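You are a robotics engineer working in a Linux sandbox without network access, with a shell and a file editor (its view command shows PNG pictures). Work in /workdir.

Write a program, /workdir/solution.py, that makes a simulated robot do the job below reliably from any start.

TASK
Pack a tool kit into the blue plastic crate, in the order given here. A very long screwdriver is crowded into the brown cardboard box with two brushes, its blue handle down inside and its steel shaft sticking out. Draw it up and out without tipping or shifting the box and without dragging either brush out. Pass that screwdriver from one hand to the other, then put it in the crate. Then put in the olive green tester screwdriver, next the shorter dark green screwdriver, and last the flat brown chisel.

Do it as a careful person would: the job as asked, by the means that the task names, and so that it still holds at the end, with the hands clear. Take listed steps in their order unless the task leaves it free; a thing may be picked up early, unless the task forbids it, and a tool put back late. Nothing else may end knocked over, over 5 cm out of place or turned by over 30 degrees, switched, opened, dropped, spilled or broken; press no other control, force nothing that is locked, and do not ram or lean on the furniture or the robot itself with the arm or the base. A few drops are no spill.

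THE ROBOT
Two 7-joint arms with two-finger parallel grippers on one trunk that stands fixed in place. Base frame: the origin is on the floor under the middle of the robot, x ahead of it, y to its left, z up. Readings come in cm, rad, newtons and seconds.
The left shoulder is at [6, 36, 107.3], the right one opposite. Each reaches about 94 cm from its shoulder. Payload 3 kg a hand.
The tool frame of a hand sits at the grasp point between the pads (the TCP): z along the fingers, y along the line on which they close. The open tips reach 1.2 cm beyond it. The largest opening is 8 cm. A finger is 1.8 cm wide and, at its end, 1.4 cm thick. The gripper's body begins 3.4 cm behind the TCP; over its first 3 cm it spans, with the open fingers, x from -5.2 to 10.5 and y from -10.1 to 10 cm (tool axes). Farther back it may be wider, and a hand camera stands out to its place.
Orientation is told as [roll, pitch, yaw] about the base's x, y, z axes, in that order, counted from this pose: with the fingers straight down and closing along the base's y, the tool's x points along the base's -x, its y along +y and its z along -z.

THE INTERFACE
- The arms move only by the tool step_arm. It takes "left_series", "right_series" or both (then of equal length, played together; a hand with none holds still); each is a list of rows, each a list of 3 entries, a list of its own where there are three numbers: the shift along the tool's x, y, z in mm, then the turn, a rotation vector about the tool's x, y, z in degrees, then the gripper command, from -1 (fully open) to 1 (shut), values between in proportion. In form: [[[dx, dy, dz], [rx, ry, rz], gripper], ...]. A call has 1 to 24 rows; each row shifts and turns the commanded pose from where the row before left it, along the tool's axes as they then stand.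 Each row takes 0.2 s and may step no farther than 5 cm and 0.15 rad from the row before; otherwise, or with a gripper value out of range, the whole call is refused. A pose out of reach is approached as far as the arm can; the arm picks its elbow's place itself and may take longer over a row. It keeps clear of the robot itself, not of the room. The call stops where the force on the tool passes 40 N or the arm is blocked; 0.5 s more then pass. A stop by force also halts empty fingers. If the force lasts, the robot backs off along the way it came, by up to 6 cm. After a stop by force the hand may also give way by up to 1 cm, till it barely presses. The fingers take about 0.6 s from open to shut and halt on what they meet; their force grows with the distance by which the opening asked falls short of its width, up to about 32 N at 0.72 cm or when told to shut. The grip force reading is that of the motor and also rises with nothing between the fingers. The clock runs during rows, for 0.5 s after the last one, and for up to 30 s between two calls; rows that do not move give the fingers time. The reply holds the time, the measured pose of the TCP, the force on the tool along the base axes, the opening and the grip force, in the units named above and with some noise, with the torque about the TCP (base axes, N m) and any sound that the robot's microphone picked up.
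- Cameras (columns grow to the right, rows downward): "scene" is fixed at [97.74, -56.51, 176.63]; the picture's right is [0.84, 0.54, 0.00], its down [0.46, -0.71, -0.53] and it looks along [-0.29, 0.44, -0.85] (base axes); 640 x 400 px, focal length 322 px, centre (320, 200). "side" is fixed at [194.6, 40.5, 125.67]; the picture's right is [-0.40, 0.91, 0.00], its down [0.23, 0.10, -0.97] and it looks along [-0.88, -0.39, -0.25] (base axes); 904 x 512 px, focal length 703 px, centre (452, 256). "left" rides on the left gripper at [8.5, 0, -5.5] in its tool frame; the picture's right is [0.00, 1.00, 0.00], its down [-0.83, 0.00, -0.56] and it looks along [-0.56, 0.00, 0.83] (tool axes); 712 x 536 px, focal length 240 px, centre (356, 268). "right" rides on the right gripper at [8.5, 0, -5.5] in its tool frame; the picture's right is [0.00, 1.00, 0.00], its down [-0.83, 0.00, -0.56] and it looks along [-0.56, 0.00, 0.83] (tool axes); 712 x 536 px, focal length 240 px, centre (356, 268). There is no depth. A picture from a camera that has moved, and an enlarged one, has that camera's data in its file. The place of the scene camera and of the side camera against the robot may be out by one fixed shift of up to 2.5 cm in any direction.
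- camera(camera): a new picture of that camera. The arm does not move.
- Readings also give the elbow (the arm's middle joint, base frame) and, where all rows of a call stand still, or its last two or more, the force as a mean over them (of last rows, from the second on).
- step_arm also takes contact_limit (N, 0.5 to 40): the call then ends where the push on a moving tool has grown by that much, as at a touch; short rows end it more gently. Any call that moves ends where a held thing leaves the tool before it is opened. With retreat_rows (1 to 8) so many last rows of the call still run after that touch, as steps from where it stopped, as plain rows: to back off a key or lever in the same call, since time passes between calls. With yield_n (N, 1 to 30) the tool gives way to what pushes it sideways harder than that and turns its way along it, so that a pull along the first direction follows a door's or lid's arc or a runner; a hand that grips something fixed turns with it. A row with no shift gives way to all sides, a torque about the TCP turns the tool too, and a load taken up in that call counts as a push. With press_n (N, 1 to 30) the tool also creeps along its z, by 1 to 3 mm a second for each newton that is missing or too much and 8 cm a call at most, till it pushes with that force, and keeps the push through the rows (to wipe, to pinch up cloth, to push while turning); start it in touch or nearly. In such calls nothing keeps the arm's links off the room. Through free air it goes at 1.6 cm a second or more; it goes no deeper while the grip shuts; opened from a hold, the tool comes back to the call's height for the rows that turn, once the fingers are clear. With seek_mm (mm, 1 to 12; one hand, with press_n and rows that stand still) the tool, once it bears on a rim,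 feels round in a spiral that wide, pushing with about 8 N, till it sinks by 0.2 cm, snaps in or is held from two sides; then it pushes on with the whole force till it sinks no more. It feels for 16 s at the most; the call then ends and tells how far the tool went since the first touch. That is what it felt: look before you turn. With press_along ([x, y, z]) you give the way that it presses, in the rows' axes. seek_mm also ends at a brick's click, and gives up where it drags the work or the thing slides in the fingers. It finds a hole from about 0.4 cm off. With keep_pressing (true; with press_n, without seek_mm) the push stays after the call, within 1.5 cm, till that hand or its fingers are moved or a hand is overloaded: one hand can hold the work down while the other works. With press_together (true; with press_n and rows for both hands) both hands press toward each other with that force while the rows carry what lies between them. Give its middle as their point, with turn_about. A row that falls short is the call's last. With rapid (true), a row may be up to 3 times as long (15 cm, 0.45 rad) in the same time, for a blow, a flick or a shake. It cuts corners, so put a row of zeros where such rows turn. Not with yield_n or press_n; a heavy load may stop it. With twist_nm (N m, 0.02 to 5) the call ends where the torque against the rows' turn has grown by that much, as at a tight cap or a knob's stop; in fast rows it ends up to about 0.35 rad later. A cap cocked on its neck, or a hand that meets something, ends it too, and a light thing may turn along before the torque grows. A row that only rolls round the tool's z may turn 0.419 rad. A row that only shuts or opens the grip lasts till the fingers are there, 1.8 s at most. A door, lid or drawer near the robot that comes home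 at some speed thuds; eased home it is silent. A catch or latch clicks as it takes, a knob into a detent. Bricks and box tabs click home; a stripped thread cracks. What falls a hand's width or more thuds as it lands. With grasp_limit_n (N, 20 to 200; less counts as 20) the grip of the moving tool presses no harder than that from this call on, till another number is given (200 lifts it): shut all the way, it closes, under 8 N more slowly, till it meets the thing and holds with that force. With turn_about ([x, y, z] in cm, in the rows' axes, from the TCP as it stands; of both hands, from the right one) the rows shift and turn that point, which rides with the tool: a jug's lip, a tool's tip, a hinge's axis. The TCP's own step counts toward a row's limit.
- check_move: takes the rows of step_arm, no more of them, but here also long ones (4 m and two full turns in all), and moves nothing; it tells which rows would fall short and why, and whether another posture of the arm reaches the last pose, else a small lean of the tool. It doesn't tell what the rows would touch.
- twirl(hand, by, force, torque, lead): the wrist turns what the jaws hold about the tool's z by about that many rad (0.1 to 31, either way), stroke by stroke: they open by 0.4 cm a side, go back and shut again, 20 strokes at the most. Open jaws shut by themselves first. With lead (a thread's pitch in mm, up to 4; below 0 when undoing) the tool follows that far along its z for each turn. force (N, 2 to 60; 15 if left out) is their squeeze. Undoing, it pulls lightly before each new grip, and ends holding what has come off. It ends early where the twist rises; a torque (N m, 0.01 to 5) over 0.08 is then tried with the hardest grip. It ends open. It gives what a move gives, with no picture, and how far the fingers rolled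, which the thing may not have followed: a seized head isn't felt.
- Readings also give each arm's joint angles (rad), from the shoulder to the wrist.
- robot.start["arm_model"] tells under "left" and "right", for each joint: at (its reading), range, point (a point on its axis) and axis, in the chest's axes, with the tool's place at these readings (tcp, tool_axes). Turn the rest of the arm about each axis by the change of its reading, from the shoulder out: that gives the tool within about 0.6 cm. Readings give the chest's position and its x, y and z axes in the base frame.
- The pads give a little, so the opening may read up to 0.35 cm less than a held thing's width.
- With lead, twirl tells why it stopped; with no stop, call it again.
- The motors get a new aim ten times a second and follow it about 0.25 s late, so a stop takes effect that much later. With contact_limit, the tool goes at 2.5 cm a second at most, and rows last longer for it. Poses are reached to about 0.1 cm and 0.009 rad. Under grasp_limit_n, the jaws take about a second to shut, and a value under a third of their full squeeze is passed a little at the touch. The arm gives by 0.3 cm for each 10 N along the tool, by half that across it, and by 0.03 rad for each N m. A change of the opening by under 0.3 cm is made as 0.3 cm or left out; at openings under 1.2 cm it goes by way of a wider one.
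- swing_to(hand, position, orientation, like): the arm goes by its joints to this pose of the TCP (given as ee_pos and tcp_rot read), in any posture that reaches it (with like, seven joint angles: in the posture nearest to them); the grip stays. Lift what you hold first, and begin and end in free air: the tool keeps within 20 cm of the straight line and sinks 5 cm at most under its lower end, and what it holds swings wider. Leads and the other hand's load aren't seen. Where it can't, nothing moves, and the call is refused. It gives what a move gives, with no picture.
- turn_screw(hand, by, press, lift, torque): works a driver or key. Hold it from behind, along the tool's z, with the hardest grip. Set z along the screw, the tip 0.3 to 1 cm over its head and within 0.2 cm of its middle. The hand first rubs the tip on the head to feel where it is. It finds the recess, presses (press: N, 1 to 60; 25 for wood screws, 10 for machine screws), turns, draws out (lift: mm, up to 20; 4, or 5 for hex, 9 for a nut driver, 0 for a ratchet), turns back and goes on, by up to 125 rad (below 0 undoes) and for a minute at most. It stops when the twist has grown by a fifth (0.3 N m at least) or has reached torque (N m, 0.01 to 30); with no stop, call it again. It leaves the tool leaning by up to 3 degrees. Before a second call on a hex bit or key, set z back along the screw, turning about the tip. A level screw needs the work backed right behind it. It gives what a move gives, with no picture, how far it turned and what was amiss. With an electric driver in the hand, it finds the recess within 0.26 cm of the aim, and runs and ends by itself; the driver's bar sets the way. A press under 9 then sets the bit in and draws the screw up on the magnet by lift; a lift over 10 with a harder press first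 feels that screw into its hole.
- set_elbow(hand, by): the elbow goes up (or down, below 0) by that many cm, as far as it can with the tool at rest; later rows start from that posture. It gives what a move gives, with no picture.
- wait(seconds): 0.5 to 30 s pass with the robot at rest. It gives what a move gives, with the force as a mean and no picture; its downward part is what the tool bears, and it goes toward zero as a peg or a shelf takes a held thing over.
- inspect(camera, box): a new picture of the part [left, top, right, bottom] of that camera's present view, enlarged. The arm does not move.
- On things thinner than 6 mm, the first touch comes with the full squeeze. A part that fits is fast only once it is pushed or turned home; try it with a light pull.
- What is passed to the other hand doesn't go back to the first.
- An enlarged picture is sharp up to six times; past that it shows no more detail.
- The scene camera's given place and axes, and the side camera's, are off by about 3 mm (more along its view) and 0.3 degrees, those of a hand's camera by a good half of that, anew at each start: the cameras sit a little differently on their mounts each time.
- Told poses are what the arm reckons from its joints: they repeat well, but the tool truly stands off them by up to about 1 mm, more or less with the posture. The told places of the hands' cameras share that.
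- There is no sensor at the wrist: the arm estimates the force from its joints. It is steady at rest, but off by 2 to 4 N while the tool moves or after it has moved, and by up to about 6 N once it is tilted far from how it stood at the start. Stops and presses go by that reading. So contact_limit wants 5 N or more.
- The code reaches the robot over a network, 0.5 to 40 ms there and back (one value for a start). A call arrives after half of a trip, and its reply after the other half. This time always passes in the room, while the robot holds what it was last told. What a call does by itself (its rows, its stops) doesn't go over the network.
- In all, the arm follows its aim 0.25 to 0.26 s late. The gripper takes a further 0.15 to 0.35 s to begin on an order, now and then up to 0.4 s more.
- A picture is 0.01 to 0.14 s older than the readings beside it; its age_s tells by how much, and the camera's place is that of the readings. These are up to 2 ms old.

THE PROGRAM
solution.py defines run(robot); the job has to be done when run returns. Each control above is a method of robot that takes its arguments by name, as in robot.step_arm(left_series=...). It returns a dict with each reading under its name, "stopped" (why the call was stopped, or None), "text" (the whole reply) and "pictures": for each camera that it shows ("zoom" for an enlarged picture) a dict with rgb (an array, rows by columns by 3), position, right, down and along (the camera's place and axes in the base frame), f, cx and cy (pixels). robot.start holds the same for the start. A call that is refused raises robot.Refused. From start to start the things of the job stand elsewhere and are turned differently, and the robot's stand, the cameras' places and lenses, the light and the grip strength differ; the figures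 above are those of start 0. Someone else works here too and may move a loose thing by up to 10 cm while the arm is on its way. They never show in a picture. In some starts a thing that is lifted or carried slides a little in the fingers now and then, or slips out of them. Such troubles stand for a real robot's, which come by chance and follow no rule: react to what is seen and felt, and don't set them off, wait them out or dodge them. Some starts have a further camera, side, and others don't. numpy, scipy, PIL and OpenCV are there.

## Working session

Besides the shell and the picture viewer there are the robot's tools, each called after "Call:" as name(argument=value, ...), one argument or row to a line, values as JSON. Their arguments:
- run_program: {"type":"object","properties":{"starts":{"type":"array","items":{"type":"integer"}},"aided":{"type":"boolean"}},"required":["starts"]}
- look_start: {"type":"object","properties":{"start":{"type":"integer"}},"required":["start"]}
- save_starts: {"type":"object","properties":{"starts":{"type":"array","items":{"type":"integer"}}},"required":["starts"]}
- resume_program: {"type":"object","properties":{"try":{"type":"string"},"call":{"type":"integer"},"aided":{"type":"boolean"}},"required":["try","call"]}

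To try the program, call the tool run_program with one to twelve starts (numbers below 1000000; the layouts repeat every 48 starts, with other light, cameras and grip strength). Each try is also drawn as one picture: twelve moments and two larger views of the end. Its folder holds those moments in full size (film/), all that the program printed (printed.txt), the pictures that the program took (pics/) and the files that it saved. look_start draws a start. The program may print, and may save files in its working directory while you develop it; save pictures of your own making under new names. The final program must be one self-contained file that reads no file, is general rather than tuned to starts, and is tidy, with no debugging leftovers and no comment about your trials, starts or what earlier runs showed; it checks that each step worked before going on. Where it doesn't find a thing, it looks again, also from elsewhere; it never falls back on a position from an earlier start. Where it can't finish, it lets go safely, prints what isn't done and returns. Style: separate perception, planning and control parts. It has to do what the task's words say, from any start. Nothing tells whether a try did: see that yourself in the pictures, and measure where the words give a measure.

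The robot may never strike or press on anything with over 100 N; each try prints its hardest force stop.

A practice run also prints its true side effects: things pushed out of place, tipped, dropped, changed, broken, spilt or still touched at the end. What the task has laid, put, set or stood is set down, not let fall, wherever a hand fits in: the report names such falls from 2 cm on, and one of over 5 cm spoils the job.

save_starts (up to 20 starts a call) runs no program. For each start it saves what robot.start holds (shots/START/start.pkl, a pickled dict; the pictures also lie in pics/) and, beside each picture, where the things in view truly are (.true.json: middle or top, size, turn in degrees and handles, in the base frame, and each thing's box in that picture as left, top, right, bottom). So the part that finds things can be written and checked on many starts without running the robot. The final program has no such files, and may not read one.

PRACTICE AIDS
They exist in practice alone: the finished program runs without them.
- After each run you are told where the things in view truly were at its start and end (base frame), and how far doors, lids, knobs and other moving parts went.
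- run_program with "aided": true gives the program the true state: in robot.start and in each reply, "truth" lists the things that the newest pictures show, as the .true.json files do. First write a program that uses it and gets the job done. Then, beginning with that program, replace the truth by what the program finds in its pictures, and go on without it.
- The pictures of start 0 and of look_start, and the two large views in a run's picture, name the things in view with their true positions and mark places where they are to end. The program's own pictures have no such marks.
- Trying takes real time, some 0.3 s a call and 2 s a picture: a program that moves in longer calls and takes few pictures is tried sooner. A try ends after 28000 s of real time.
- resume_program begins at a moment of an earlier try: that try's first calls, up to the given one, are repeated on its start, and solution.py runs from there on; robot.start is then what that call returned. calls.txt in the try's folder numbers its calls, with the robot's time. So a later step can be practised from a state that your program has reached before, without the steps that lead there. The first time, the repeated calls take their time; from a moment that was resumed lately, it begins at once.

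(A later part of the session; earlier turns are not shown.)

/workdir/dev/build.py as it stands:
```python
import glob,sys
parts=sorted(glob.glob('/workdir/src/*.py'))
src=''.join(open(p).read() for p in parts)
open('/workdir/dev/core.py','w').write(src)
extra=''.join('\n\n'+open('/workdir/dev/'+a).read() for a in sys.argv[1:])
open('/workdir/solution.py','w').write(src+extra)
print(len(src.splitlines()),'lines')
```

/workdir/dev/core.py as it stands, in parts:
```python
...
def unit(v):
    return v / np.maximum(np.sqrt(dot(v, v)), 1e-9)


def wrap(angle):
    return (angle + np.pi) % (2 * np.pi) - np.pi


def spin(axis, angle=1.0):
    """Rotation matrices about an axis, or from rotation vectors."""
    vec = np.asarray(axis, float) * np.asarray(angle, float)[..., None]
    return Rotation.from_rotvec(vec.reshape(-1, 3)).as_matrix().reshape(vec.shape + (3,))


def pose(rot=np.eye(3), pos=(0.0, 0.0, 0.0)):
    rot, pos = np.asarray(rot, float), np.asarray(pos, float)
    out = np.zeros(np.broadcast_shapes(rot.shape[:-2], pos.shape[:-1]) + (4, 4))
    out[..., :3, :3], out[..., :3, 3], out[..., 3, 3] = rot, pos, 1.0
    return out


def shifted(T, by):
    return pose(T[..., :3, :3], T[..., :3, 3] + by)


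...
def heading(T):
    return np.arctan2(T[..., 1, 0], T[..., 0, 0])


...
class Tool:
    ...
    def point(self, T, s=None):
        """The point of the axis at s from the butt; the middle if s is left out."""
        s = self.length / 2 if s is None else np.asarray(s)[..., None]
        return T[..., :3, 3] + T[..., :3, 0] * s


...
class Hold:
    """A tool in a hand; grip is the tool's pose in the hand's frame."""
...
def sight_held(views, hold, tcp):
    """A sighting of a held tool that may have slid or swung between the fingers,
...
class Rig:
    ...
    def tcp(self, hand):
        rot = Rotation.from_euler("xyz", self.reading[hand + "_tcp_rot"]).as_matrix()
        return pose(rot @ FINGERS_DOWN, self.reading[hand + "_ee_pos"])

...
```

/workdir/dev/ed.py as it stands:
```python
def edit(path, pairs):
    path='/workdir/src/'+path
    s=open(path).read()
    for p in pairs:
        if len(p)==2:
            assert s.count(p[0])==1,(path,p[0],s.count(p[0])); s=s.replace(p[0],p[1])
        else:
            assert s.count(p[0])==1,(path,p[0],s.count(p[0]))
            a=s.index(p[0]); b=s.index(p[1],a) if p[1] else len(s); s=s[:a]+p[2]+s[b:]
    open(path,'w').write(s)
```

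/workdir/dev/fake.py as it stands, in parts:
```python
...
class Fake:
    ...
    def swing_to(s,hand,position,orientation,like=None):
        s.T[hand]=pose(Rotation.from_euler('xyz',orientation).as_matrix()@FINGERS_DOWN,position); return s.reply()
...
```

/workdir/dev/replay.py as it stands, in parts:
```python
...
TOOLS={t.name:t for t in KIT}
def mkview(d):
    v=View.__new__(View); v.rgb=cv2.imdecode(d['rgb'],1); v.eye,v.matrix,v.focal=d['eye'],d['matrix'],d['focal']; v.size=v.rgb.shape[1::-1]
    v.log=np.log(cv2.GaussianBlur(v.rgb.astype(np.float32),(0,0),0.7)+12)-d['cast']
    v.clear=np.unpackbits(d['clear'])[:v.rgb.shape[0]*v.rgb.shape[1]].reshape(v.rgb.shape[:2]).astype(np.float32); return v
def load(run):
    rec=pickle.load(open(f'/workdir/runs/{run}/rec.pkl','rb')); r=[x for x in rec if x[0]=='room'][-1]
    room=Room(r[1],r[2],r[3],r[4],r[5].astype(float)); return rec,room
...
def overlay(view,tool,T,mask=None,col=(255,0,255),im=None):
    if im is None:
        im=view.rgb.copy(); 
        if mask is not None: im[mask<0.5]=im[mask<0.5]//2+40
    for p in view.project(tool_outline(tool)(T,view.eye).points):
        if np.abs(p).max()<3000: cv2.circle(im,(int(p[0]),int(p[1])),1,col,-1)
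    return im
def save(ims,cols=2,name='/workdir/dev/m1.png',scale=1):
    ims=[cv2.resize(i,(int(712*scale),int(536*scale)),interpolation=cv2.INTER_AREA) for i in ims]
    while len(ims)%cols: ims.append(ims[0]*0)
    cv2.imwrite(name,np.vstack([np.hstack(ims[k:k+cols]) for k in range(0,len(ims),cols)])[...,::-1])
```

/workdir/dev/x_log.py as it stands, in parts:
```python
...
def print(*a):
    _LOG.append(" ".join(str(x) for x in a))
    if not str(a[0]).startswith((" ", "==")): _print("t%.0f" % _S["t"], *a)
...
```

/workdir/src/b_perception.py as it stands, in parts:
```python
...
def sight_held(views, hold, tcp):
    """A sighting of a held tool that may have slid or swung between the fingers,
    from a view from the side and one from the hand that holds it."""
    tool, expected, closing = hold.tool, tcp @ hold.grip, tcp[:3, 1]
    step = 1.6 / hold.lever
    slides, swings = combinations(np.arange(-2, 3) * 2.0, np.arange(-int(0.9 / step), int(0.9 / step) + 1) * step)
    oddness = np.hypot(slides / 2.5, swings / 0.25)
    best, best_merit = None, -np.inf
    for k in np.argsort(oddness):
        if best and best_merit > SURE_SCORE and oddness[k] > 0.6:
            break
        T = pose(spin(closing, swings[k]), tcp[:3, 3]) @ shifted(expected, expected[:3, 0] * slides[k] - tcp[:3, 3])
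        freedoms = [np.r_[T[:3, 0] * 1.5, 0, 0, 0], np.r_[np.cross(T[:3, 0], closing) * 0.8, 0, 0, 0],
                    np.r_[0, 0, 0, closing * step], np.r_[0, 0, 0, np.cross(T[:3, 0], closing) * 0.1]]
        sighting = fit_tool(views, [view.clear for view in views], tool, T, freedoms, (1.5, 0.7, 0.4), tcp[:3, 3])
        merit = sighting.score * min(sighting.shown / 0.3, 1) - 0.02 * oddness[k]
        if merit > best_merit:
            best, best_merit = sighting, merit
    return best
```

View /workdir/dev/m1.png

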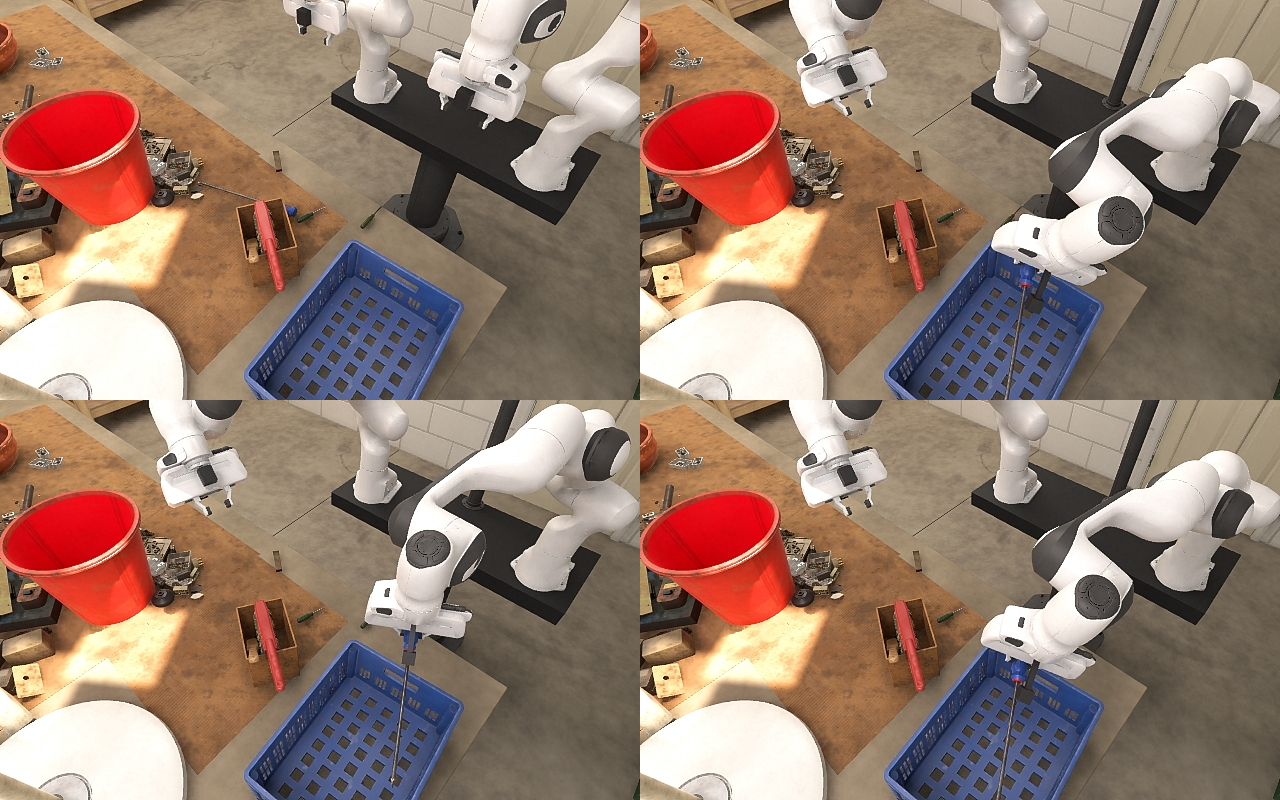

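```bash
cd /workdir && grep -v "^  route\|set_elbow" runs/028_start24/log.txt | sed -n '18,75p' | cut -c1-190
```

```text
    #13 t10 r 4r [66.0, -26.1, 120.09] [0.   0.05 0.  ] w 8.01 F [1.3, 1.3, -1.7]  
    #14 camera {'camera': 'left'}
    #15 camera {'camera': 'right'}
  room level 74.93 crate [75.84 33.29] 1.5 box (array([ 93.75, -15.75]), 101) 22016 11s
    #16 inspect {'camera': 'left', 'box': [159, 0, 545, 290]}
    #17 inspect {'camera': 'right', 'box': [164, 0, 549, 289]}
  sight long screwdriver [ 76.58 -20.48  75.94] -90 s0.68 v0.84 | [ 76.58 -20.5   75.94] -90 s0.67 v0.84 | [ 76.74 -20.56  75.94] -90 s0.65 v1.00 true ([76.7, -20.6, 76.1], -90.0, 2) 0.5s
  sight tester screwdriver [51.49  7.6  75.64] -98 s0.61 v1.00 | [52.16 13.04 75.64] 82 s0.32 v1.00 true ([51.7, 7.6, 75.7], -99.0, 0) 0.1s
  sight short screwdriver [56.25 -3.98 75.69] 142 s0.68 v1.00 | [56.35 -4.04 75.69] 141 s0.55 v1.00 | [59.94 -7.   75.69] -40 s0.39 v1.00 true ([56.4, -4.0, 75.8], 142.0, 0) 0.2s
  sight chisel [ 58.06 -34.36  75.48] 88 s0.51 v1.00 | [ 81.6  -41.57  75.48] 60 s0.19 v0.98 | [ 87.8  -41.21  75.48] 117 s0.14 v0.75 true ([57.9, -34.4, 75.5], -92.0, 1) 5.8s
== fetch long screwdriver
  plan take the long screwdriver [19.47  0.29  0.16 -0.22 59.56 -9.87 21.43 -0.17  0.71 -0.86  0.13] cost 8.3 2.2s
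  plan take the long screwdriver [  3.01   0.63  -0.44   0.    65.97 -14.07   0.77  -0.06  -0.01   0.  ] cost 1.8 1.5s
  plan take the long screwdriver [ 17.04  -0.43   0.28  -0.    72.08 -20.86   1.45   0.    -0.03   0.  ] cost 1.1 1.6s
    #18 t54 l 15r [49.93, 52.02, 120.87] [-0.01 -0.2  -0.5 ] w 8.01 F [-0.1, -1.1, 0.7]  
    #19 t59 r 21r [76.68, -22.22, 87.05] [ 0.    0.28 -1.58] w 3.25 F [0.1, 1.5, -0.1]  
    #20 camera {'camera': 'right'}
  again long screwdriver [ 76.59 -20.08  75.94] -90 s0.73 v0.78 expected [ 76.58 -20.48  75.94] true ([76.7, -20.6, 76.1], -90.0, 2) 0.1s
    #21 t60 r 2r [76.5, -21.2, 85.06] [ 0.    0.28 -1.58] w 3.25 F [0.1, 0.2, -0.9]  
    #22 t64 r 17r c [76.58, -18.8, 77.25] [ 0.    0.28 -1.57] w 3.25 F [0.7, 0.2, -0.6]  
    #23 t67 r 24r c [76.59, -18.78, 76.38] [ 0.    0.28 -1.57] w 3.25 F [1.6, 1.0, 1.1] stopped in row 13 (right hand): the force on the tool changed by as much as was asked; the commanded p
    #24 t68 r 2r [76.58, -18.74, 76.51] [ 0.    0.28 -1.57] w 3.25 F [0.8, 0.9, 0.0]  
    #25 camera {'camera': 'right'}
  last long screwdriver [ 76.7  -20.28  75.98] -90 s0.74 v0.42 expected [ 76.59 -20.08  75.98] true ([76.7, -20.6, 76.1], -90.0, 2)
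    #26 t70 r 1r [76.58, -18.75, 76.5] [ 0.    0.28 -1.57] w 0.66 F [0.4, 0.9, -0.3]  
    #27 t70 r 1r [76.58, -18.75, 76.5] [ 0.    0.28 -1.57] w 0.66 F [0.4, 0.8, -0.3]  
    #28 t72 r 7r c [76.57, -18.74, 78.8] [ 0.    0.28 -1.57] w 0.0 F [-0.5, 1.1, -1.4] stopped in row 5 (right hand): the held thing left the tool; the commanded pose is now the measured one
Setback: the right hand lost what it held.
== recover
    #29 t72 r 1r [76.55, -18.75, 78.73] [ 0.    0.28 -1.57] w 0.0 F [-0.7, 1.0, -1.0]  
    #30 t76 r 17r c [76.57, -20.95, 86.47] [ 0.    0.28 -1.57] w 0.0 F [-0.2, 0.9, -0.5]  
== fetch long screwdriver
  plan look [ 70.82   6.16 114.77  -1.25   0.01] cost 2.5 0.3s
  plan look [ 76.5  -16.4  102.88  -1.52   0.56] cost 0.4 0.3s
    #31 t79 r 7r [76.38, -16.41, 102.92] [ 0.    0.56 -1.52] w 0.0 F [-0.5, 2.0, -0.4]  
    #32 t80 r 1r [76.39, -16.42, 102.92] [ 0.    0.56 -1.52] w 8.01 F [-0.4, 1.9, -0.2]  
    #33 inspect {'camera': 'right', 'box': [144, 93, 578, 420]}
  sight long screwdriver [ 76.5  -20.58  75.98] -88 s0.72 v0.98 | [ 76.49 -20.57  75.98] -88 s0.72 v0.98 | [74.06  6.43 75.98] 98 s0.29 v0.80 true ([76.6, -20.7, 76.0], -88.0, 23) 0.2s
  plan take the long screwdriver [22.69  0.91  0.26  0.03 55.27 -7.56 19.11 -1.52 -0.88  0.66  0.31] cost 8.6 2.2s
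  plan take the long screwdriver [ 4.08 -0.61 -0.26  0.06 70.02 -5.46 -1.62 -0.04 -0.02  0.  ] cost 1.5 1.4s
  plan take the long screwdriver [ 4.17  0.67 -0.22  0.01 69.18 -2.97 -1.64  0.05  0.01  0.  ] cost 1.0 1.3s
    #34 t95 r 22r [76.2, -10.17, 95.09] [0.18 0.   0.04] w 5.51 F [0.7, 0.3, -1.0]  
    #35 t100 r 22r [75.81, -3.99, 87.16] [-0.    0.23  1.62] w 5.51 F [0.5, -1.0, -0.4]  
    #36 camera {'camera': 'right'}
  again long screwdriver [ 76.47 -20.46  75.98] -88 s0.72 v0.70 expected [ 76.5  -20.58  75.98] true ([76.6, -20.7, 76.0], -88.0, 23) 0.1s
    #37 t101 r 2r [75.85, -4.3, 85.18] [-0.    0.23  1.62] w 5.51 F [1.4, -0.5, 0.6]  
    #38 t105 r 17r c [75.93, -6.26, 77.26] [0.01 0.22 1.62] w 5.51 F [1.3, -1.6, 0.4]  
    #39 t109 r 24r c [76.0, -6.27, 76.35] [0.   0.22 1.61] w 5.51 F [0.4, -0.7, -0.4] stopped in row 15 (right hand): the force on the tool changed by as much as was asked; the commanded pos
    #40 t110 r 2r [75.95, -6.27, 76.43] [0.   0.22 1.61] w 5.51 F [0.4, -0.1, -0.4]  
    #41 camera {'camera': 'right'}
  last long screwdriver [ 76.56 -19.88  75.99] -88 s0.72 v0.58 expected [ 76.47 -20.46  75.99] true ([76.6, -20.7, 76.0], -88.0, 23)
    #42 t112 r 1r [75.97, -6.28, 76.44] [0.   0.22 1.61] w 2.82 F [0.6, 0.2, -0.1]  
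    #43 t112 r 1r [75.97, -6.28, 76.44] [0.   0.22 1.61] w 2.82 F [0.6, 0.1, -0.1]  
    #44 t115 r 7r c [75.94, -6.29, 79.98] [0.   0.22 1.61] w 1.84 F [1.9, -1.7, -2.7] stopped in row 7 (right hand): the held thing left the tool; the commanded pose is now the measured one 
== lay_nearer
  plan lay the long screwdriver on the bench [69.43 -2.66 -1.53 -0.01  0.    0.  ] cost 0.2 0.8s
    #45 t117 r 6r [69.41, -2.73, 86.61] [0.01 0.22 1.61] w 0.0 F [-0.5, -1.7, -2.7]  
Setback: the long screwdriver slipped out of the right hand.
```

View /workdir/runs/028_start24/film.png

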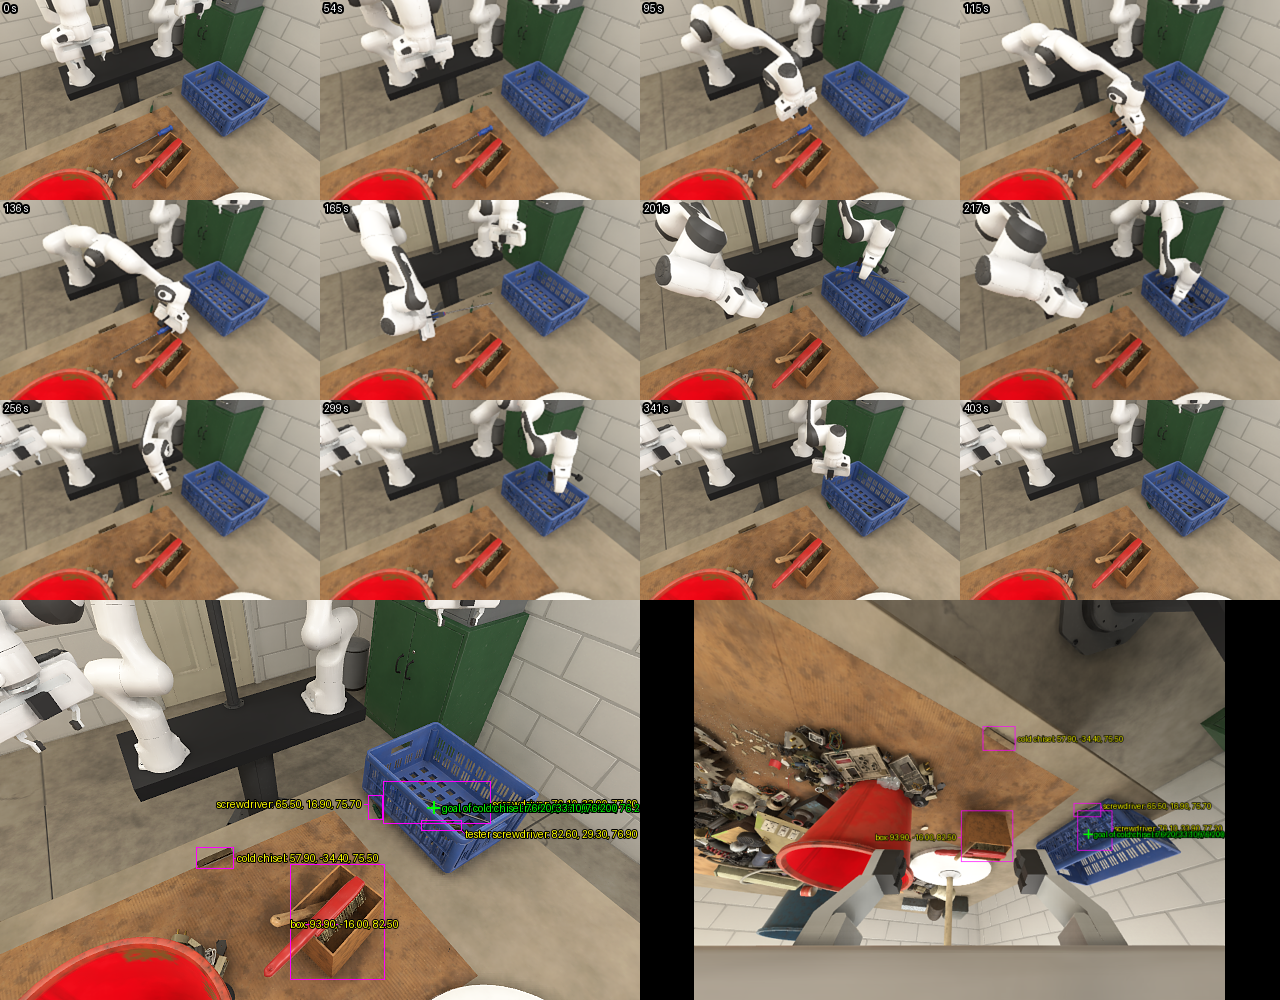

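```bash
cd /workdir && grep -v "^  route\|set_elbow\|camera {" runs/028_start24/log.txt | sed -n '66,135p' | cut -c1-130; cat runs/028_start24/printed.txt | head -5 | cut -c1-600
```

```text
    #46 t120 r 7r [69.41, -6.51, 102.8] [0.   0.54 1.63] w 0.0 F [0.9, -1.1, -1.3]  
    #47 t121 r 1r [69.43, -6.49, 102.82] [0.   0.54 1.63] w 8.01 F [1.8, -1.3, -0.3]  
    #48 inspect {'camera': 'right', 'box': [142, 91, 579, 420]}
  sight long screwdriver [ 75.92 -20.47  75.99] -89 s0.71 v0.92 | [ 75.91 -20.46  75.99] -89 s0.71 v0.92 | [75.7   6.84 75.99] 90 
  plan take the long screwdriver [  3.3    0.31  -0.52   0.27  60.63 -22.    12.02   1.61   0.47  -0.37   0.91] cost 5.0 1.6s
    #49 t128 r 8r [74.04, -0.18, 86.17] [-0.    0.52  1.86] w 6.1 F [1.9, -3.0, -2.7]  
  again long screwdriver [ 76.07 -20.6   75.99] -88 s0.68 v0.75 expected [ 75.92 -20.47  75.99] true ([76.1, -20.6, 76.0], -88.0, 
    #51 t129 r 2r [74.28, -1.31, 84.33] [-0.    0.52  1.87] w 6.1 F [1.3, 0.1, 0.1]  
    #52 t133 r 17r c [75.52, -5.46, 77.42] [-0.    0.52  1.88] w 6.1 F [0.9, -1.6, -2.6]  
    #53 t136 r 24r c [75.53, -5.43, 76.49] [0.   0.52 1.88] w 6.1 F [1.0, -4.6, 0.3] stopped in row 13 (right hand): the force on 
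    #54 t137 r 2r [75.55, -5.45, 76.59] [-0.    0.52  1.88] w 6.1 F [2.3, -4.0, -0.9]  
  last long screwdriver [ 76.01 -20.35  76.01] -88 s0.77 v0.62 expected [ 76.07 -20.6   76.01] true ([76.1, -20.6, 76.0], -88.0, 2
    #56 t139 r 1r [75.63, -5.46, 76.54] [0.   0.51 1.87] w 2.82 F [0.2, -0.9, -1.4]  
    #57 t139 r 1r [75.63, -5.46, 76.54] [0.   0.51 1.87] w 2.82 F [0.3, -1.0, -1.3]  
    #58 t141 r 7r c [75.61, -5.35, 80.08] [0.   0.51 1.87] w 2.82 F [-0.9, -3.1, -3.1]  
== hand_over
  plan pass the long screwdriver [ 63.42 -21.95  13.22   1.32   0.69  -0.3    1.  ] cost 2.9 1.6s
    #59 t147 r 10r [70.16, -13.68, 95.08] [-0.14  0.33  1.4 ] w 2.82 F [0.8, -1.7, -3.2]  
    #60 t151 r 18r [61.53, -29.38, 101.12] [-0.01  0.09  0.48] w 2.82 F [0.1, 2.0, -1.2]  
    #61 t156 r 24r [61.58, -29.42, 94.64] [ 0.07  0.42 -0.75] w 2.82 F [-1.5, 0.1, -0.6]  
    #62 t162 r 24r [61.43, -29.45, 88.25] [-0.77  0.41 -2.2 ] w 2.82 F [-2.7, 3.7, -1.2]  
    #63 t165 l 13r [55.89, 18.09, 109.69] [ 0.14 -0.22 -1.18] w 4.2 F [-1.1, 0.8, 1.2]  
    #64 t168 l 13r [61.63, -15.59, 98.65] [ 0.3  -0.1  -1.85] w 4.2 F [-0.4, 0.5, 1.4]  
    #65 inspect {'camera': 'left', 'box': [0, 0, 660, 496]}
  held long screwdriver expected [ 65.25 -14.83  88.27] seen [ 65.   -15.14  88.09] 76 s0.75 v0.66 turn 1.5 true ([65.1, -14.7, 88
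    #67 t170 l 2r [62.1, -16.3, 96.78] [ 0.3  -0.13 -1.85] w 4.2 F [-1.1, 3.1, 2.4]  
    #68 t174 l 19r c [64.29, -18.0, 88.05] [ 0.3  -0.13 -1.84] w 4.2 F [-0.8, 0.9, 2.1]  
    #69 t176 l 1r [64.25, -17.94, 88.0] [ 0.3  -0.12 -1.84] w 0.65 F [-0.7, 1.5, 0.7]  
    #70 t176 l 1r [64.25, -17.94, 88.0] [ 0.3  -0.12 -1.84] w 0.65 F [-0.6, 1.6, 0.7]  
    #71 t178 r 1r [61.46, -29.45, 88.3] [-0.77  0.41 -2.2 ] w 6.43 F [-0.1, 2.3, 0.0]  
    #72 t182 r 22r c [65.81, -36.54, 95.51] [-0.77  0.41 -2.2 ] w 6.43 F [-1.4, 2.9, 1.0]  
== stow
  crate moved False 0.0s match 0.76 [('box', [93.9, -16.0, 82.5])]
  plan lay the long screwdriver in the crate [-2.36 -1.31  0.58 -0.02 -0.02 -2.69] cost 1.2 0.5s
  plan look [ 77.9  -27.55 117.03   1.61  -0.77] cost 1.6 0.3s
    #74 t188 r 23r [71.93, -32.07, 106.31] [ 0.72  0.36 -0.08] w 6.43 F [-1.0, 0.9, 0.3]  
    #75 t194 r 23r [77.87, -27.5, 116.94] [ 0.01 -0.78  1.6 ] w 6.43 F [-1.4, -0.1, -1.1]  
    #76 t198 l 16r [67.73, 0.83, 99.97] [ 0.01 -0.13 -2.54] w 0.65 F [0.9, 0.5, -2.3]  
    #77 t201 l 15r [73.6, 31.95, 99.6] [ 0.02 -0.12 -2.54] w 0.65 F [-0.2, 0.5, -1.0]  
  crate moved False 0.0s match 0.68 [('box', [93.9, -16.0, 82.5]), ('plastic crate', [76.2, 33.1, 83.5])]
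    #79 inspect {'camera': 'right', 'box': [255, 179, 454, 329]}
  held long screwdriver expected [76.01 33.62 99.56] seen [76.32 33.86 99.78] 35 s0.55 v0.93 turn 4.9 true ([76.4, 33.8, 99.9], 35
== stow
  crate moved False 0.0s match 0.68 [('box', [93.9, -16.0, 82.5]), ('plastic crate', [76.2, 33.1, 83.5])]
  plan lay the long screwdriver in the crate [-2.66 -1.25  0.57 -0.02 -0.05 -3.22] cost 0.6 0.5s
  plan look [ 78.85 -16.86 113.87   1.62  -0.78] cost 0.4 0.3s
    #82 t204 l 3r [73.2, 31.95, 100.03] [ 0.02 -0.18 -2.56] w 0.65 F [0.3, 1.7, -1.4]  
  crate moved False 0.0s match 0.63 [('box', [93.9, -16.0, 82.5]), ('plastic crate', [76.2, 33.1, 83.5])]
    #84 inspect {'camera': 'right', 'box': [254, 180, 455, 332]}
  held long screwdriver expected [ 75.96  33.8  100.02] seen [ 75.92  33.79 100.05] 34 s0.76 v0.93 turn 0.3 true ([76.1, 33.8, 100
    #86 t213 l 24r c [73.24, 32.03, 78.86] [ 0.02 -0.18 -2.56] w 0.65 F [1.4, 2.5, 1.0]  
    #87 t217 l 24r c [73.21, 32.01, 77.56] [ 0.01 -0.19 -2.56] w 0.65 F [1.4, 0.9, 3.6] stopped in row 17 (left hand): the force o
    #88 t218 l 2r [73.21, 32.02, 77.6] [ 0.01 -0.18 -2.56] w 0.65 F [0.3, 1.6, 0.4]  
    #89 t219 l 1r [73.21, 32.01, 77.61] [ 0.01 -0.18 -2.56] w 2.24 F [0.5, 1.5, 1.5]  
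    #90 t229 l 24r c [73.13, 32.05, 99.86] [ 0.01 -0.18 -2.56] w 2.24 F [1.7, 2.1, 0.6]  
  sight long screwdriver [75.94 33.68 77.21] 34 s0.41 v0.74 | [51.99 17.36 76.01] -144 s0.22 v0.47 true ([76.1, 33.9, 77.2], 33.0,
  again long screwdriver [75.94 33.68 77.21] 34 s0.41 v0.74 | [75.95 33.7  77.21] 34 s0.41 v0.74 | [51.99 17.36 76.01] -144 s0.22 
The long screwdriver is in the crate.
== fetch tester screwdriver
  plan take the tester screwdriver [ 3.33 -0.59  0.17  0.03 -6.77  2.75  1.12  0.06  0.06 -3.95] cost 0.8 1.0s
    #92 t235 r 21r [49.93, -51.94, 121.03] [ 0.  -0.2  0.5] w 6.43 F [0.1, -0.7, -0.7]  
    #93 t238 l 14r [62.29, 20.08, 99.35] [ 0.    0.17 -1.69] w 4.05 F [0.6, 2.1, 0.6]  
    #94 t240 l 8r [51.68, 8.29, 87.27] [ 0.    0.17 -1.69] w 4.05 F [0.4, 2.6, 1.9]  
  again tester screwdriver [51.78  7.62 75.71] -98 s0.57 v1.00 expected [51.49  7.6  75.71] true ([51.7, 7.6, 75.7], -99.0, 0) 0.0
    #96 t241 l 2r [51.98, 8.61, 85.31] [ 0.    0.16 -1.69] w 4.05 F [0.8, 1.4, 1.4]  
    #97 t245 l 17r c [52.13, 10.24, 77.27] [ 0.    0.17 -1.69] w 4.05 F [-0.3, 0.7, 1.8]  
    #98 t248 l 24r c [52.2, 10.23, 76.32] [ 0.    0.17 -1.68] w 4.05 F [-0.8, 2.1, 2.7] stopped in row 12 (left hand): the force o
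    #99 t249 l 2r [52.18, 10.24, 76.42] [ 0.    0.17 -1.68] w 4.05 F [-0.6, 1.6, 2.0]  
  last tester screwdriver [51.74  7.6  75.7 ] -99 s0.33 v0.88 expected [51.78  7.62 75.7 ] true ([51.7, 7.6, 75.7], -99.0, 0)
Setback: the tester screwdriver is no longer between the fingers.
t72 Setback: the right hand lost what it held.
t117 Setback: the long screwdriver slipped out of the right hand.
t229 The long screwdriver is in the crate.
t249 Setback: the tester screwdriver is no longer between the fingers.
t299 The tester screwdriver is in the crate.
```

```bash
cd /workdir
grep -h -B0 "left the tool" runs/0{10,11,14,17,28}_*/log.txt | grep "^    #" | cut -c1-110; sed -n 78,104p runs/028_start21/log.txt | cut -c1-170
```

```text
    #79 t212 l 7r [62.09, -1.19, 90.04] [-0.04  0.   -2.18] w 0.0 F [-1.3, -0.7, 1.1] stopped in row 4 (left h
    #70 t179 l 12r [60.49, 7.04, 96.26] [ 0.04 -0.18 -2.39] w 0.0 F [-0.4, -1.1, 1.0] stopped in row 10 (left 
    #82 t204 l 7r c [63.28, 1.79, 79.89] [-0.    0.15  0.46] w 0.0 F [-0.2, -0.8, 0.1] stopped in row 7 (left 
    #117 t286 l 23r [64.1, -8.11, 88.49] [ 0.16 -0.05 -1.34] w 0.0 F [0.9, -0.7, 1.7] stopped in row 20 (left 
    #150 t358 l 18r [57.22, -21.54, 83.38] [-0.   -0.21 -2.  ] w 0.0 F [0.2, -0.6, 1.4] stopped in row 5 (left
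    #98 t234 l 7r c [66.62, -10.25, 79.52] [-0.   -0.19  0.08] w 0.0 F [-1.6, -0.1, 0.1] stopped in row 7 (lef
    #83 t206 l 7r c [51.22, -16.97, 79.28] [-0.    0.14 -0.77] w 0.0 F [0.3, -0.1, -0.7] stopped in row 6 (lef
    #27 t60 r 9r [72.44, -34.32, 85.1] [ 0.28 -0.12  1.58] w 0.0 F [2.0, 1.1, -0.2] stopped in row 6 (right ha
    #39 t92 r 7r c [76.75, -35.62, 79.29] [ 0.    0.44 -1.6 ] w 0.0 F [0.5, 0.7, 0.6] stopped in row 6 (right 
    #164 t417 l 13r [68.51, -8.45, 82.07] [ 0.12 -0.14 -1.48] w 0.0 F [-1.8, 2.0, -3.4] stopped in row 13 (lef
    #198 t499 r 7r c [58.75, -34.85, 78.76] [0.   0.06 0.21] w 0.0 F [-0.1, 0.8, 1.5] stopped in row 5 (right 
    #66 t149 l 14r [64.96, -8.56, 89.25] [-0.    0.05 -1.49] w 0.0 F [0.7, 2.6, 1.6] stopped in row 8 (left ha
    #139 t314 l 9r [63.88, -1.66, 96.59] [-0.   -0.07  1.03] w 0.0 F [-1.2, -0.5, 0.3] stopped in row 9 (left 
    #147 t349 l 19r [72.54, 1.63, 96.5] [-0.08 -0.27 -1.12] w 0.0 F [0.1, -0.3, -0.8] stopped in row 16 (left 
    #28 t72 r 7r c [76.57, -18.74, 78.8] [ 0.    0.28 -1.57] w 0.0 F [-0.5, 1.1, -1.4] stopped in row 5 (right
    #44 t115 r 7r c [75.94, -6.29, 79.98] [0.   0.22 1.61] w 1.84 F [1.9, -1.7, -2.7] stopped in row 7 (right 
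    #146 t340 l 13r [65.04, 15.72, 97.53] [-0.01  0.05 -0.7 ] w 0.75 F [-0.2, 0.8, 0.0] stopped in row 5 (left
    #124 t315 l 10r [63.02, -8.52, 89.11] [0.   0.06 2.38] w 0.0 F [-1.0, 1.3, -0.4] stopped in row 6 (left ha
    #173 t427 l 19r [68.4, -7.9, 91.12] [ 0.   -0.09 -2.13] w 0.0 F [-0.3, 0.2, -0.8] stopped in row 10 (left 
    #192 t468 l 7r c [67.05, -11.21, 79.51] [-0.    0.28  1.13] w 0.0 F [0.1, 0.9, -1.0] stopped in row 6 (lef
    #126 t325 l 20r [64.73, -5.72, 85.25] [ 0.   -0.02 -2.75] w 0.0 F [-0.7, 0.9, 0.8] stopped in row 9 (left 
  held long screwdriver expected [ 73.7  -17.84  83.42] seen [ 76.47 -12.98  83.66] -116 s0.19 v0.42 turn 2.5 true ([73.7, -17.8, 83.4], -118.0, 11) 6.4s
  plan look [ 63.3    2.61 106.23  -1.08  -0.3 ] cost 1.0 0.2s
  route left 1 0.1s
    #49 t128 l 13r [69.78, -0.46, 99.81] [-0.26 -0.24  0.03] w 6.38 F [-0.8, -1.1, 0.0]  
    #50 t131 l 14r [63.29, 2.57, 106.21] [ 0.   -0.3  -1.07] w 6.38 F [-0.6, -0.5, 1.6]  
    #51 inspect {'camera': 'left', 'box': [185, 39, 615, 363]}
    #52 camera {'camera': 'right'}
  held long screwdriver expected [ 73.7  -17.84  83.42] seen [ 73.85 -17.66  83.07] -122 s0.65 v0.94 turn 5.9 true ([73.7, -17.8, 83.4], -118.0, 11) 0.2s
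  route left 1 0.1s
    #53 t135 l 13r [70.68, -0.63, 98.28] [-0.3  -0.22  0.  ] w 6.38 F [-2.4, -1.7, 1.1]  
    #54 t138 l 13r [78.21, -3.77, 90.2] [-0.43  0.12  1.  ] w 6.38 F [-3.1, -0.9, 2.3]  
    #55 t142 l 18r c [80.72, -6.57, 82.04] [-0.43  0.13  0.99] w 6.38 F [-2.0, 1.1, 3.7]  
    #56 t143 l 1r [80.72, -6.55, 82.01] [-0.43  0.13  0.99] w 2.17 F [-3.4, 1.3, 2.2]  
    #57 t145 l 1r [80.73, -6.53, 82.05] [-0.43  0.12  0.99] w 6.38 F [-1.4, 0.0, 2.8]  
    #58 t150 l 22r c [77.69, -3.02, 92.01] [-0.43  0.13  0.99] w 6.38 F [-0.2, -1.7, 0.8]  
Setback: the left hand closed to 2.2 cm, not to 2.9 cm.
== recover
== hand_over
  plan pass the long screwdriver [76.41 -9.44 10.35 -2.15 -0.72  0.4   0.49] cost 7.2 1.5s
  route left 1 0.1s
    #59 t157 l 24r [50.06, 51.99, 121.17] [ 0.   -0.2  -0.49] w 6.38 F [-0.7, -3.0, 0.8]  
  route right 1 0.1s
    #60 t158 r 4r [71.36, -18.1, 85.94] [ 0.75 -0.3   0.85] w 0.65 F [0.9, -1.7, -4.1]  
    #61 set_elbow {'hand': 'right', 'by': 30} None
  route left 1 0.1s
    #62 t164 l 23r [76.22, -1.86, 95.3] [-0.39  0.05  0.97] w 6.38 F [-1.0, 0.3, 2.5]  
    #63 inspect {'camera': 'left', 'box': [17, 13, 694, 522]}grep: runs/010_*/log.txt: No such file or directory
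```

```bash
cd /workdir && cat > dev/t_held.py <<'E'
from replay import *
ims=[];E=[]
for run in sorted(glob.glob('/workdir/runs/'+sys.argv[1]+'_start*')):
    rec,room=load(run.split('/')[-1])
    for r in rec:
        if r[0]=='held':
            vs=[mkview(d) for d in r[1]]; hold=Hold(r[2],TOOLS[r[3]],r[4]); tcp=r[5]; c,yaw,_=r[6]; tool=hold.tool
            def err(T): return np.linalg.norm(tool.point(T)-c), np.degrees(wrap(heading(T)-np.radians(yaw)))
            s=sight_held(vs,hold,tcp); s1=sight_held(vs[:1],hold,tcp)
            e=np.r_[err(tcp@hold.grip),err(s.pose),err(s1.pose)]; E.append(e)
            bad=abs(e[3])>2.5
            print(len(ims)//2 if bad else ' ',run[-7:],hold.hand[0],'s=%.0f'%hold.place,'exp %.1f %4.1f | two %.1f %4.1f s%.2f | one %.1f %4.1f s%.2f'%(*e[:4],s.score,*e[4:],s1.score))
            if bad:
                for v in vs: ims.append(overlay(v,tool,s.pose,v.clear))
print(np.sqrt((np.array(E)**2).mean(0)))
save(ims[:12],4,scale=0.65)
E
dev/py dev/t_held.py 028
```

```text
  start15 r s=20 exp 0.6  0.8 | two 0.3  0.8 s0.74 | one 0.3  2.5 s0.78
0 start15 l s=6 exp 0.2  0.8 | two 1.0  4.7 s0.48 | one 1.0  4.6 s0.77
  start15 l s=5 exp 1.1  4.5 | two 0.6 -1.1 s0.49 | one 0.6 -1.8 s0.71
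1 start15 l s=5 exp 0.6 -1.7 | two 0.8  3.0 s0.47 | one 1.1  4.3 s0.78
  start15 l s=5 exp 0.9  3.7 | two 0.7  2.2 s0.64 | one 1.3  5.7 s0.81
  start16 r s=22 exp 1.2  0.4 | two 0.5 -0.0 s0.68 | one 0.4  1.4 s0.71
  start16 l s=14 exp 0.4  0.1 | two 0.5  1.9 s0.58 | one 0.3 -3.1 s0.80
  start17 r s=22 exp 1.3 16.1 | two 0.2  0.5 s0.60 | one 0.1  1.7 s0.74
  start17 l s=12 exp 0.1 -0.2 | two 0.3 -0.4 s0.68 | one 1.1  6.1 s0.85
  start19 r s=22 exp 0.9 -0.1 | two 0.8 -1.1 s0.55 | one 0.9 -0.7 s0.52
  start19 l s=13 exp 0.8  0.5 | two 0.5  1.0 s0.65 | one 0.5 -1.4 s0.71
  start19 l s=12 exp 0.6  0.3 | two 0.6  0.5 s0.64 | one 0.8 -5.9 s0.70
  start21 r s=21 exp 0.0  0.1 | two 5.6  1.5 s0.19 | one 0.2  0.3 s0.87
2 start21 r s=21 exp 0.0  0.1 | two 0.4 -3.9 s0.65 | one 0.4 -3.4 s0.71
3 start21 r s=21 exp 0.4 -3.5 | two 1.3 -3.5 s0.69 | one 0.4 -1.0 s0.82
  start21 l s=5 exp 1.0 -2.3 | two 0.4  0.7 s0.77 | one 0.7  2.4 s0.82
  start21 l s=5 exp 0.4  0.8 | two 0.3  0.4 s0.77 | one 1.6  6.0 s0.83
4 start23 r s=6 exp 0.3 -0.4 | two 0.6 -2.6 s0.56 | one 0.5 -2.4 s0.71
  start23 l s=15 exp 0.5  0.6 | two 0.6 -0.3 s0.74 | one 1.3 -7.2 s0.82
  start23 l s=15 exp 0.6 -0.2 | two 0.6  0.3 s0.76 | one 0.9 -4.3 s0.83
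  start24 r s=3 exp 0.3 -0.7 | two 0.5  0.3 s0.75 | one 0.3  0.6 s0.73
  start24 l s=15 exp 0.5 -0.4 | two 0.2  0.2 s0.55 | one 0.4  3.4 s0.58
  start24 l s=15 exp 0.2  0.9 | two 0.2  1.2 s0.76 | one 0.6  5.7 s0.81
  start51 r s=24 exp 0.7  3.2 | two 0.2 -0.5 s0.71 | one 0.3 -0.8 s0.81
  start51 l s=5 exp 0.2  0.1 | two 0.4  2.0 s0.74 | one 1.4  6.2 s0.83
5 start51 l s=5 exp 0.5  1.9 | two 1.0  4.1 s0.69 | one 1.5  6.0 s0.80
6 start51 l s=5 exp 1.1  4.2 | two 1.3  4.9 s0.72 | one 1.5  5.8 s0.81
  start54 r s=22 exp 1.2  0.5 | two 0.4  0.0 s0.69 | one 0.3  0.1 s0.68
  start54 l s=5 exp 0.3 -0.1 | two 0.8  0.4 s0.72 | one 0.7 -2.4 s0.74
  _start7 r s=19 exp 0.3  0.5 | two 0.2 -0.2 s0.61 | one 1.0  1.2 s0.71
  _start7 l s=5 exp 0.2 -0.6 | two 0.5  1.4 s0.74 | one 1.9  7.0 s0.85
  _start8 r s=23 exp 1.7 10.2 | two 0.6  0.5 s0.60 | one 1.8  3.6 s0.46
  _start8 l s=6 exp 0.4  0.7 | two 0.3 -1.0 s0.62 | one 0.6 -2.6 s0.67
7 start84 r s=3 exp 0.4 -0.3 | two 1.7  2.6 s0.54 | one 1.0  1.3 s0.70
  start84 l s=12 exp 1.4  0.1 | two 0.2 -1.5 s0.73 | one 0.2  1.8 s0.80
8 start84 l s=12 exp 0.3 -1.4 | two 0.4  3.7 s0.72 | one 0.6  5.0 s0.79
9 start84 l s=13 exp 0.5  3.4 | two 0.5  3.8 s0.74 | one 0.8  7.0 s0.84
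[0.72 3.56 1.13 2.14 0.93 4.05]
```

View /workdir/dev/m1.png

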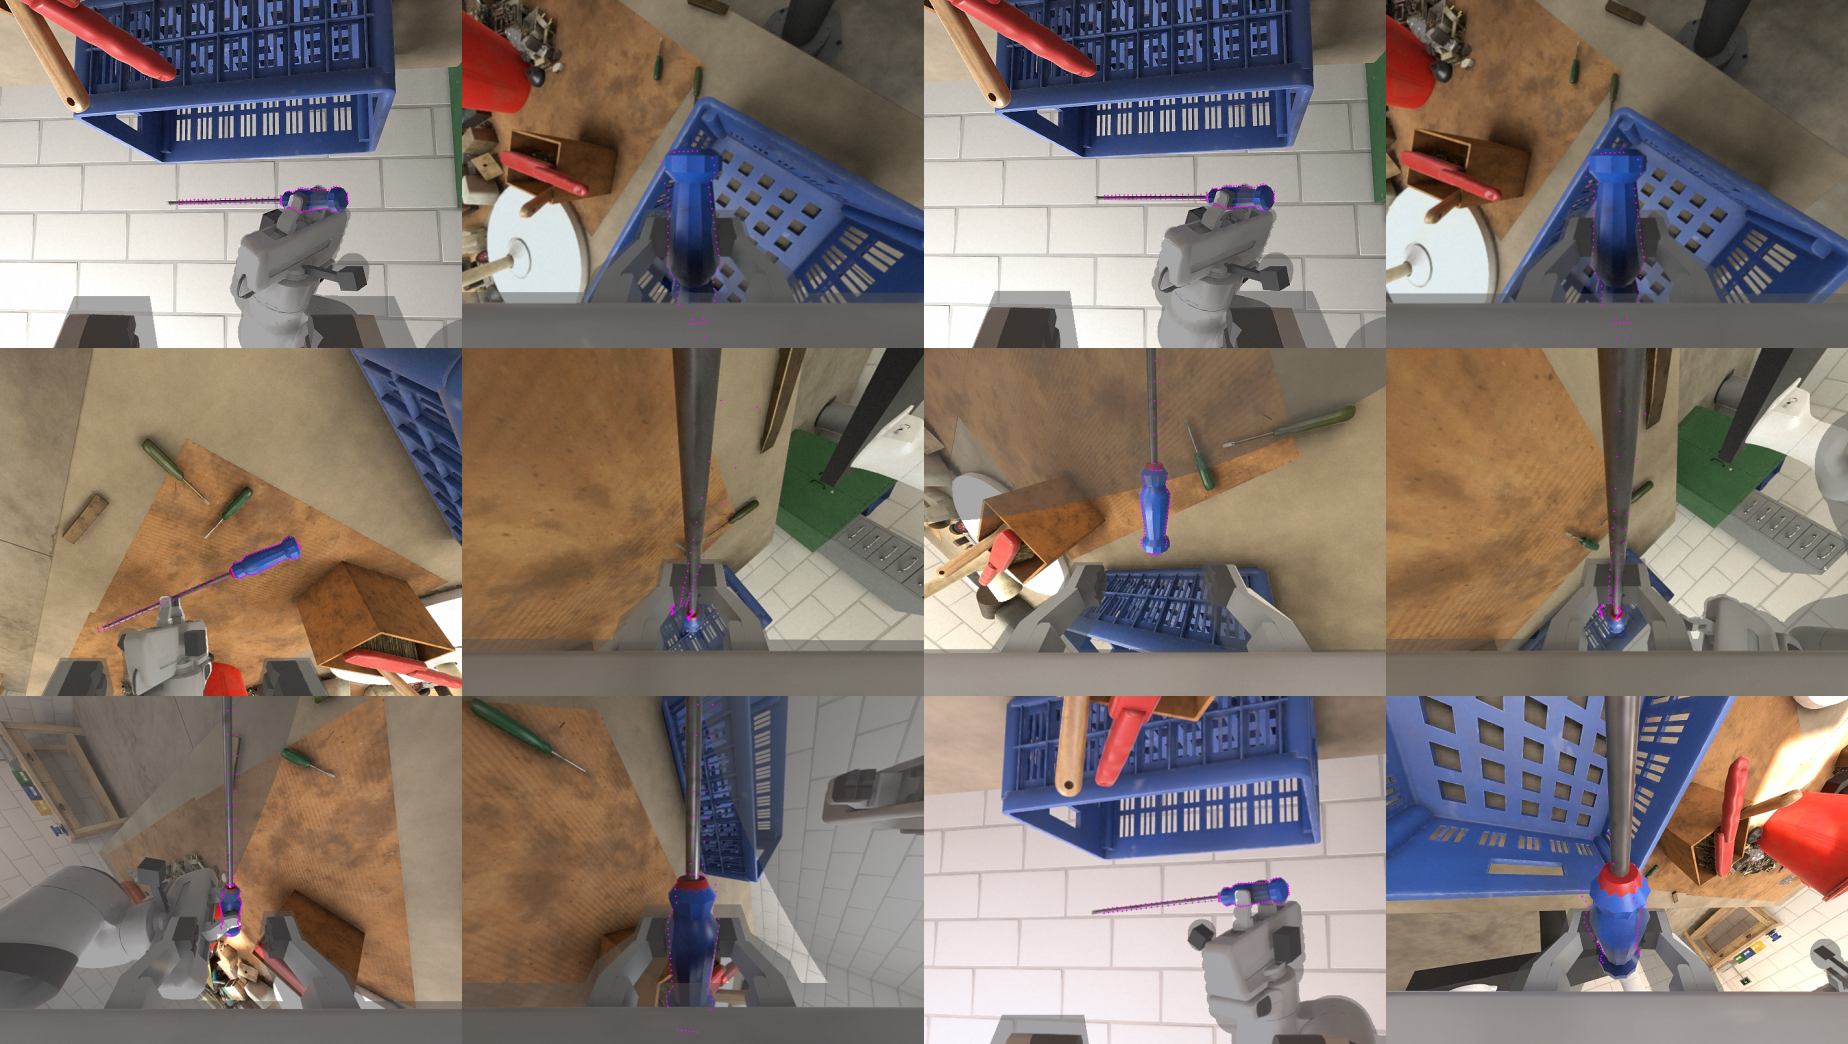

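```bash
cd /workdir && dev/py - <<'E'
from ed import edit
edit('b_perception.py',[
('''                    np.r_[0, 0, 0, closing * step], np.r_[0, 0, 0, np.cross(T[:3, 0], closing) * 0.1]]''','''                    np.r_[0, 0, 0, closing * step]]'''),
])
s=open('dev/t_held.py').read()
s=s.replace("            def err(T)","""            G=hold.grip; p=tool.point(G,hold.place); d=unit(G[:3,0]*(1,0,1)); ax=np.cross(G[:3,0],d); R=spin(unit(ax),np.arcsin(np.linalg.norm(ax)))
            hold.grip=pose(R,p*(1,0,1))@shifted(G,-p)
            def err(T)""")
s=s.replace("bad=abs(e[3])>2.5","bad=abs(e[5])>2.5 or e[4]>1").replace("overlay(v,tool,s.pose","overlay(v,tool,s1.pose").replace("            print(len","            if bad or e[2]>1: print(len")
open('dev/t_held.py','w').write(s)
E
python3 dev/build.py x_log.py; dev/py dev/t_held.py 028
```

```text
1999 lines
0 start19 r s=22 exp 0.9 -0.1 | two 1.1 -0.7 s0.54 | one 1.1 -0.7 s0.52
  start21 r s=21 exp 0.0  0.1 | two 5.3  0.9 s0.24 | one 0.2  0.2 s0.87
[0.66 3.25 0.96 0.68 0.42 0.69]
```

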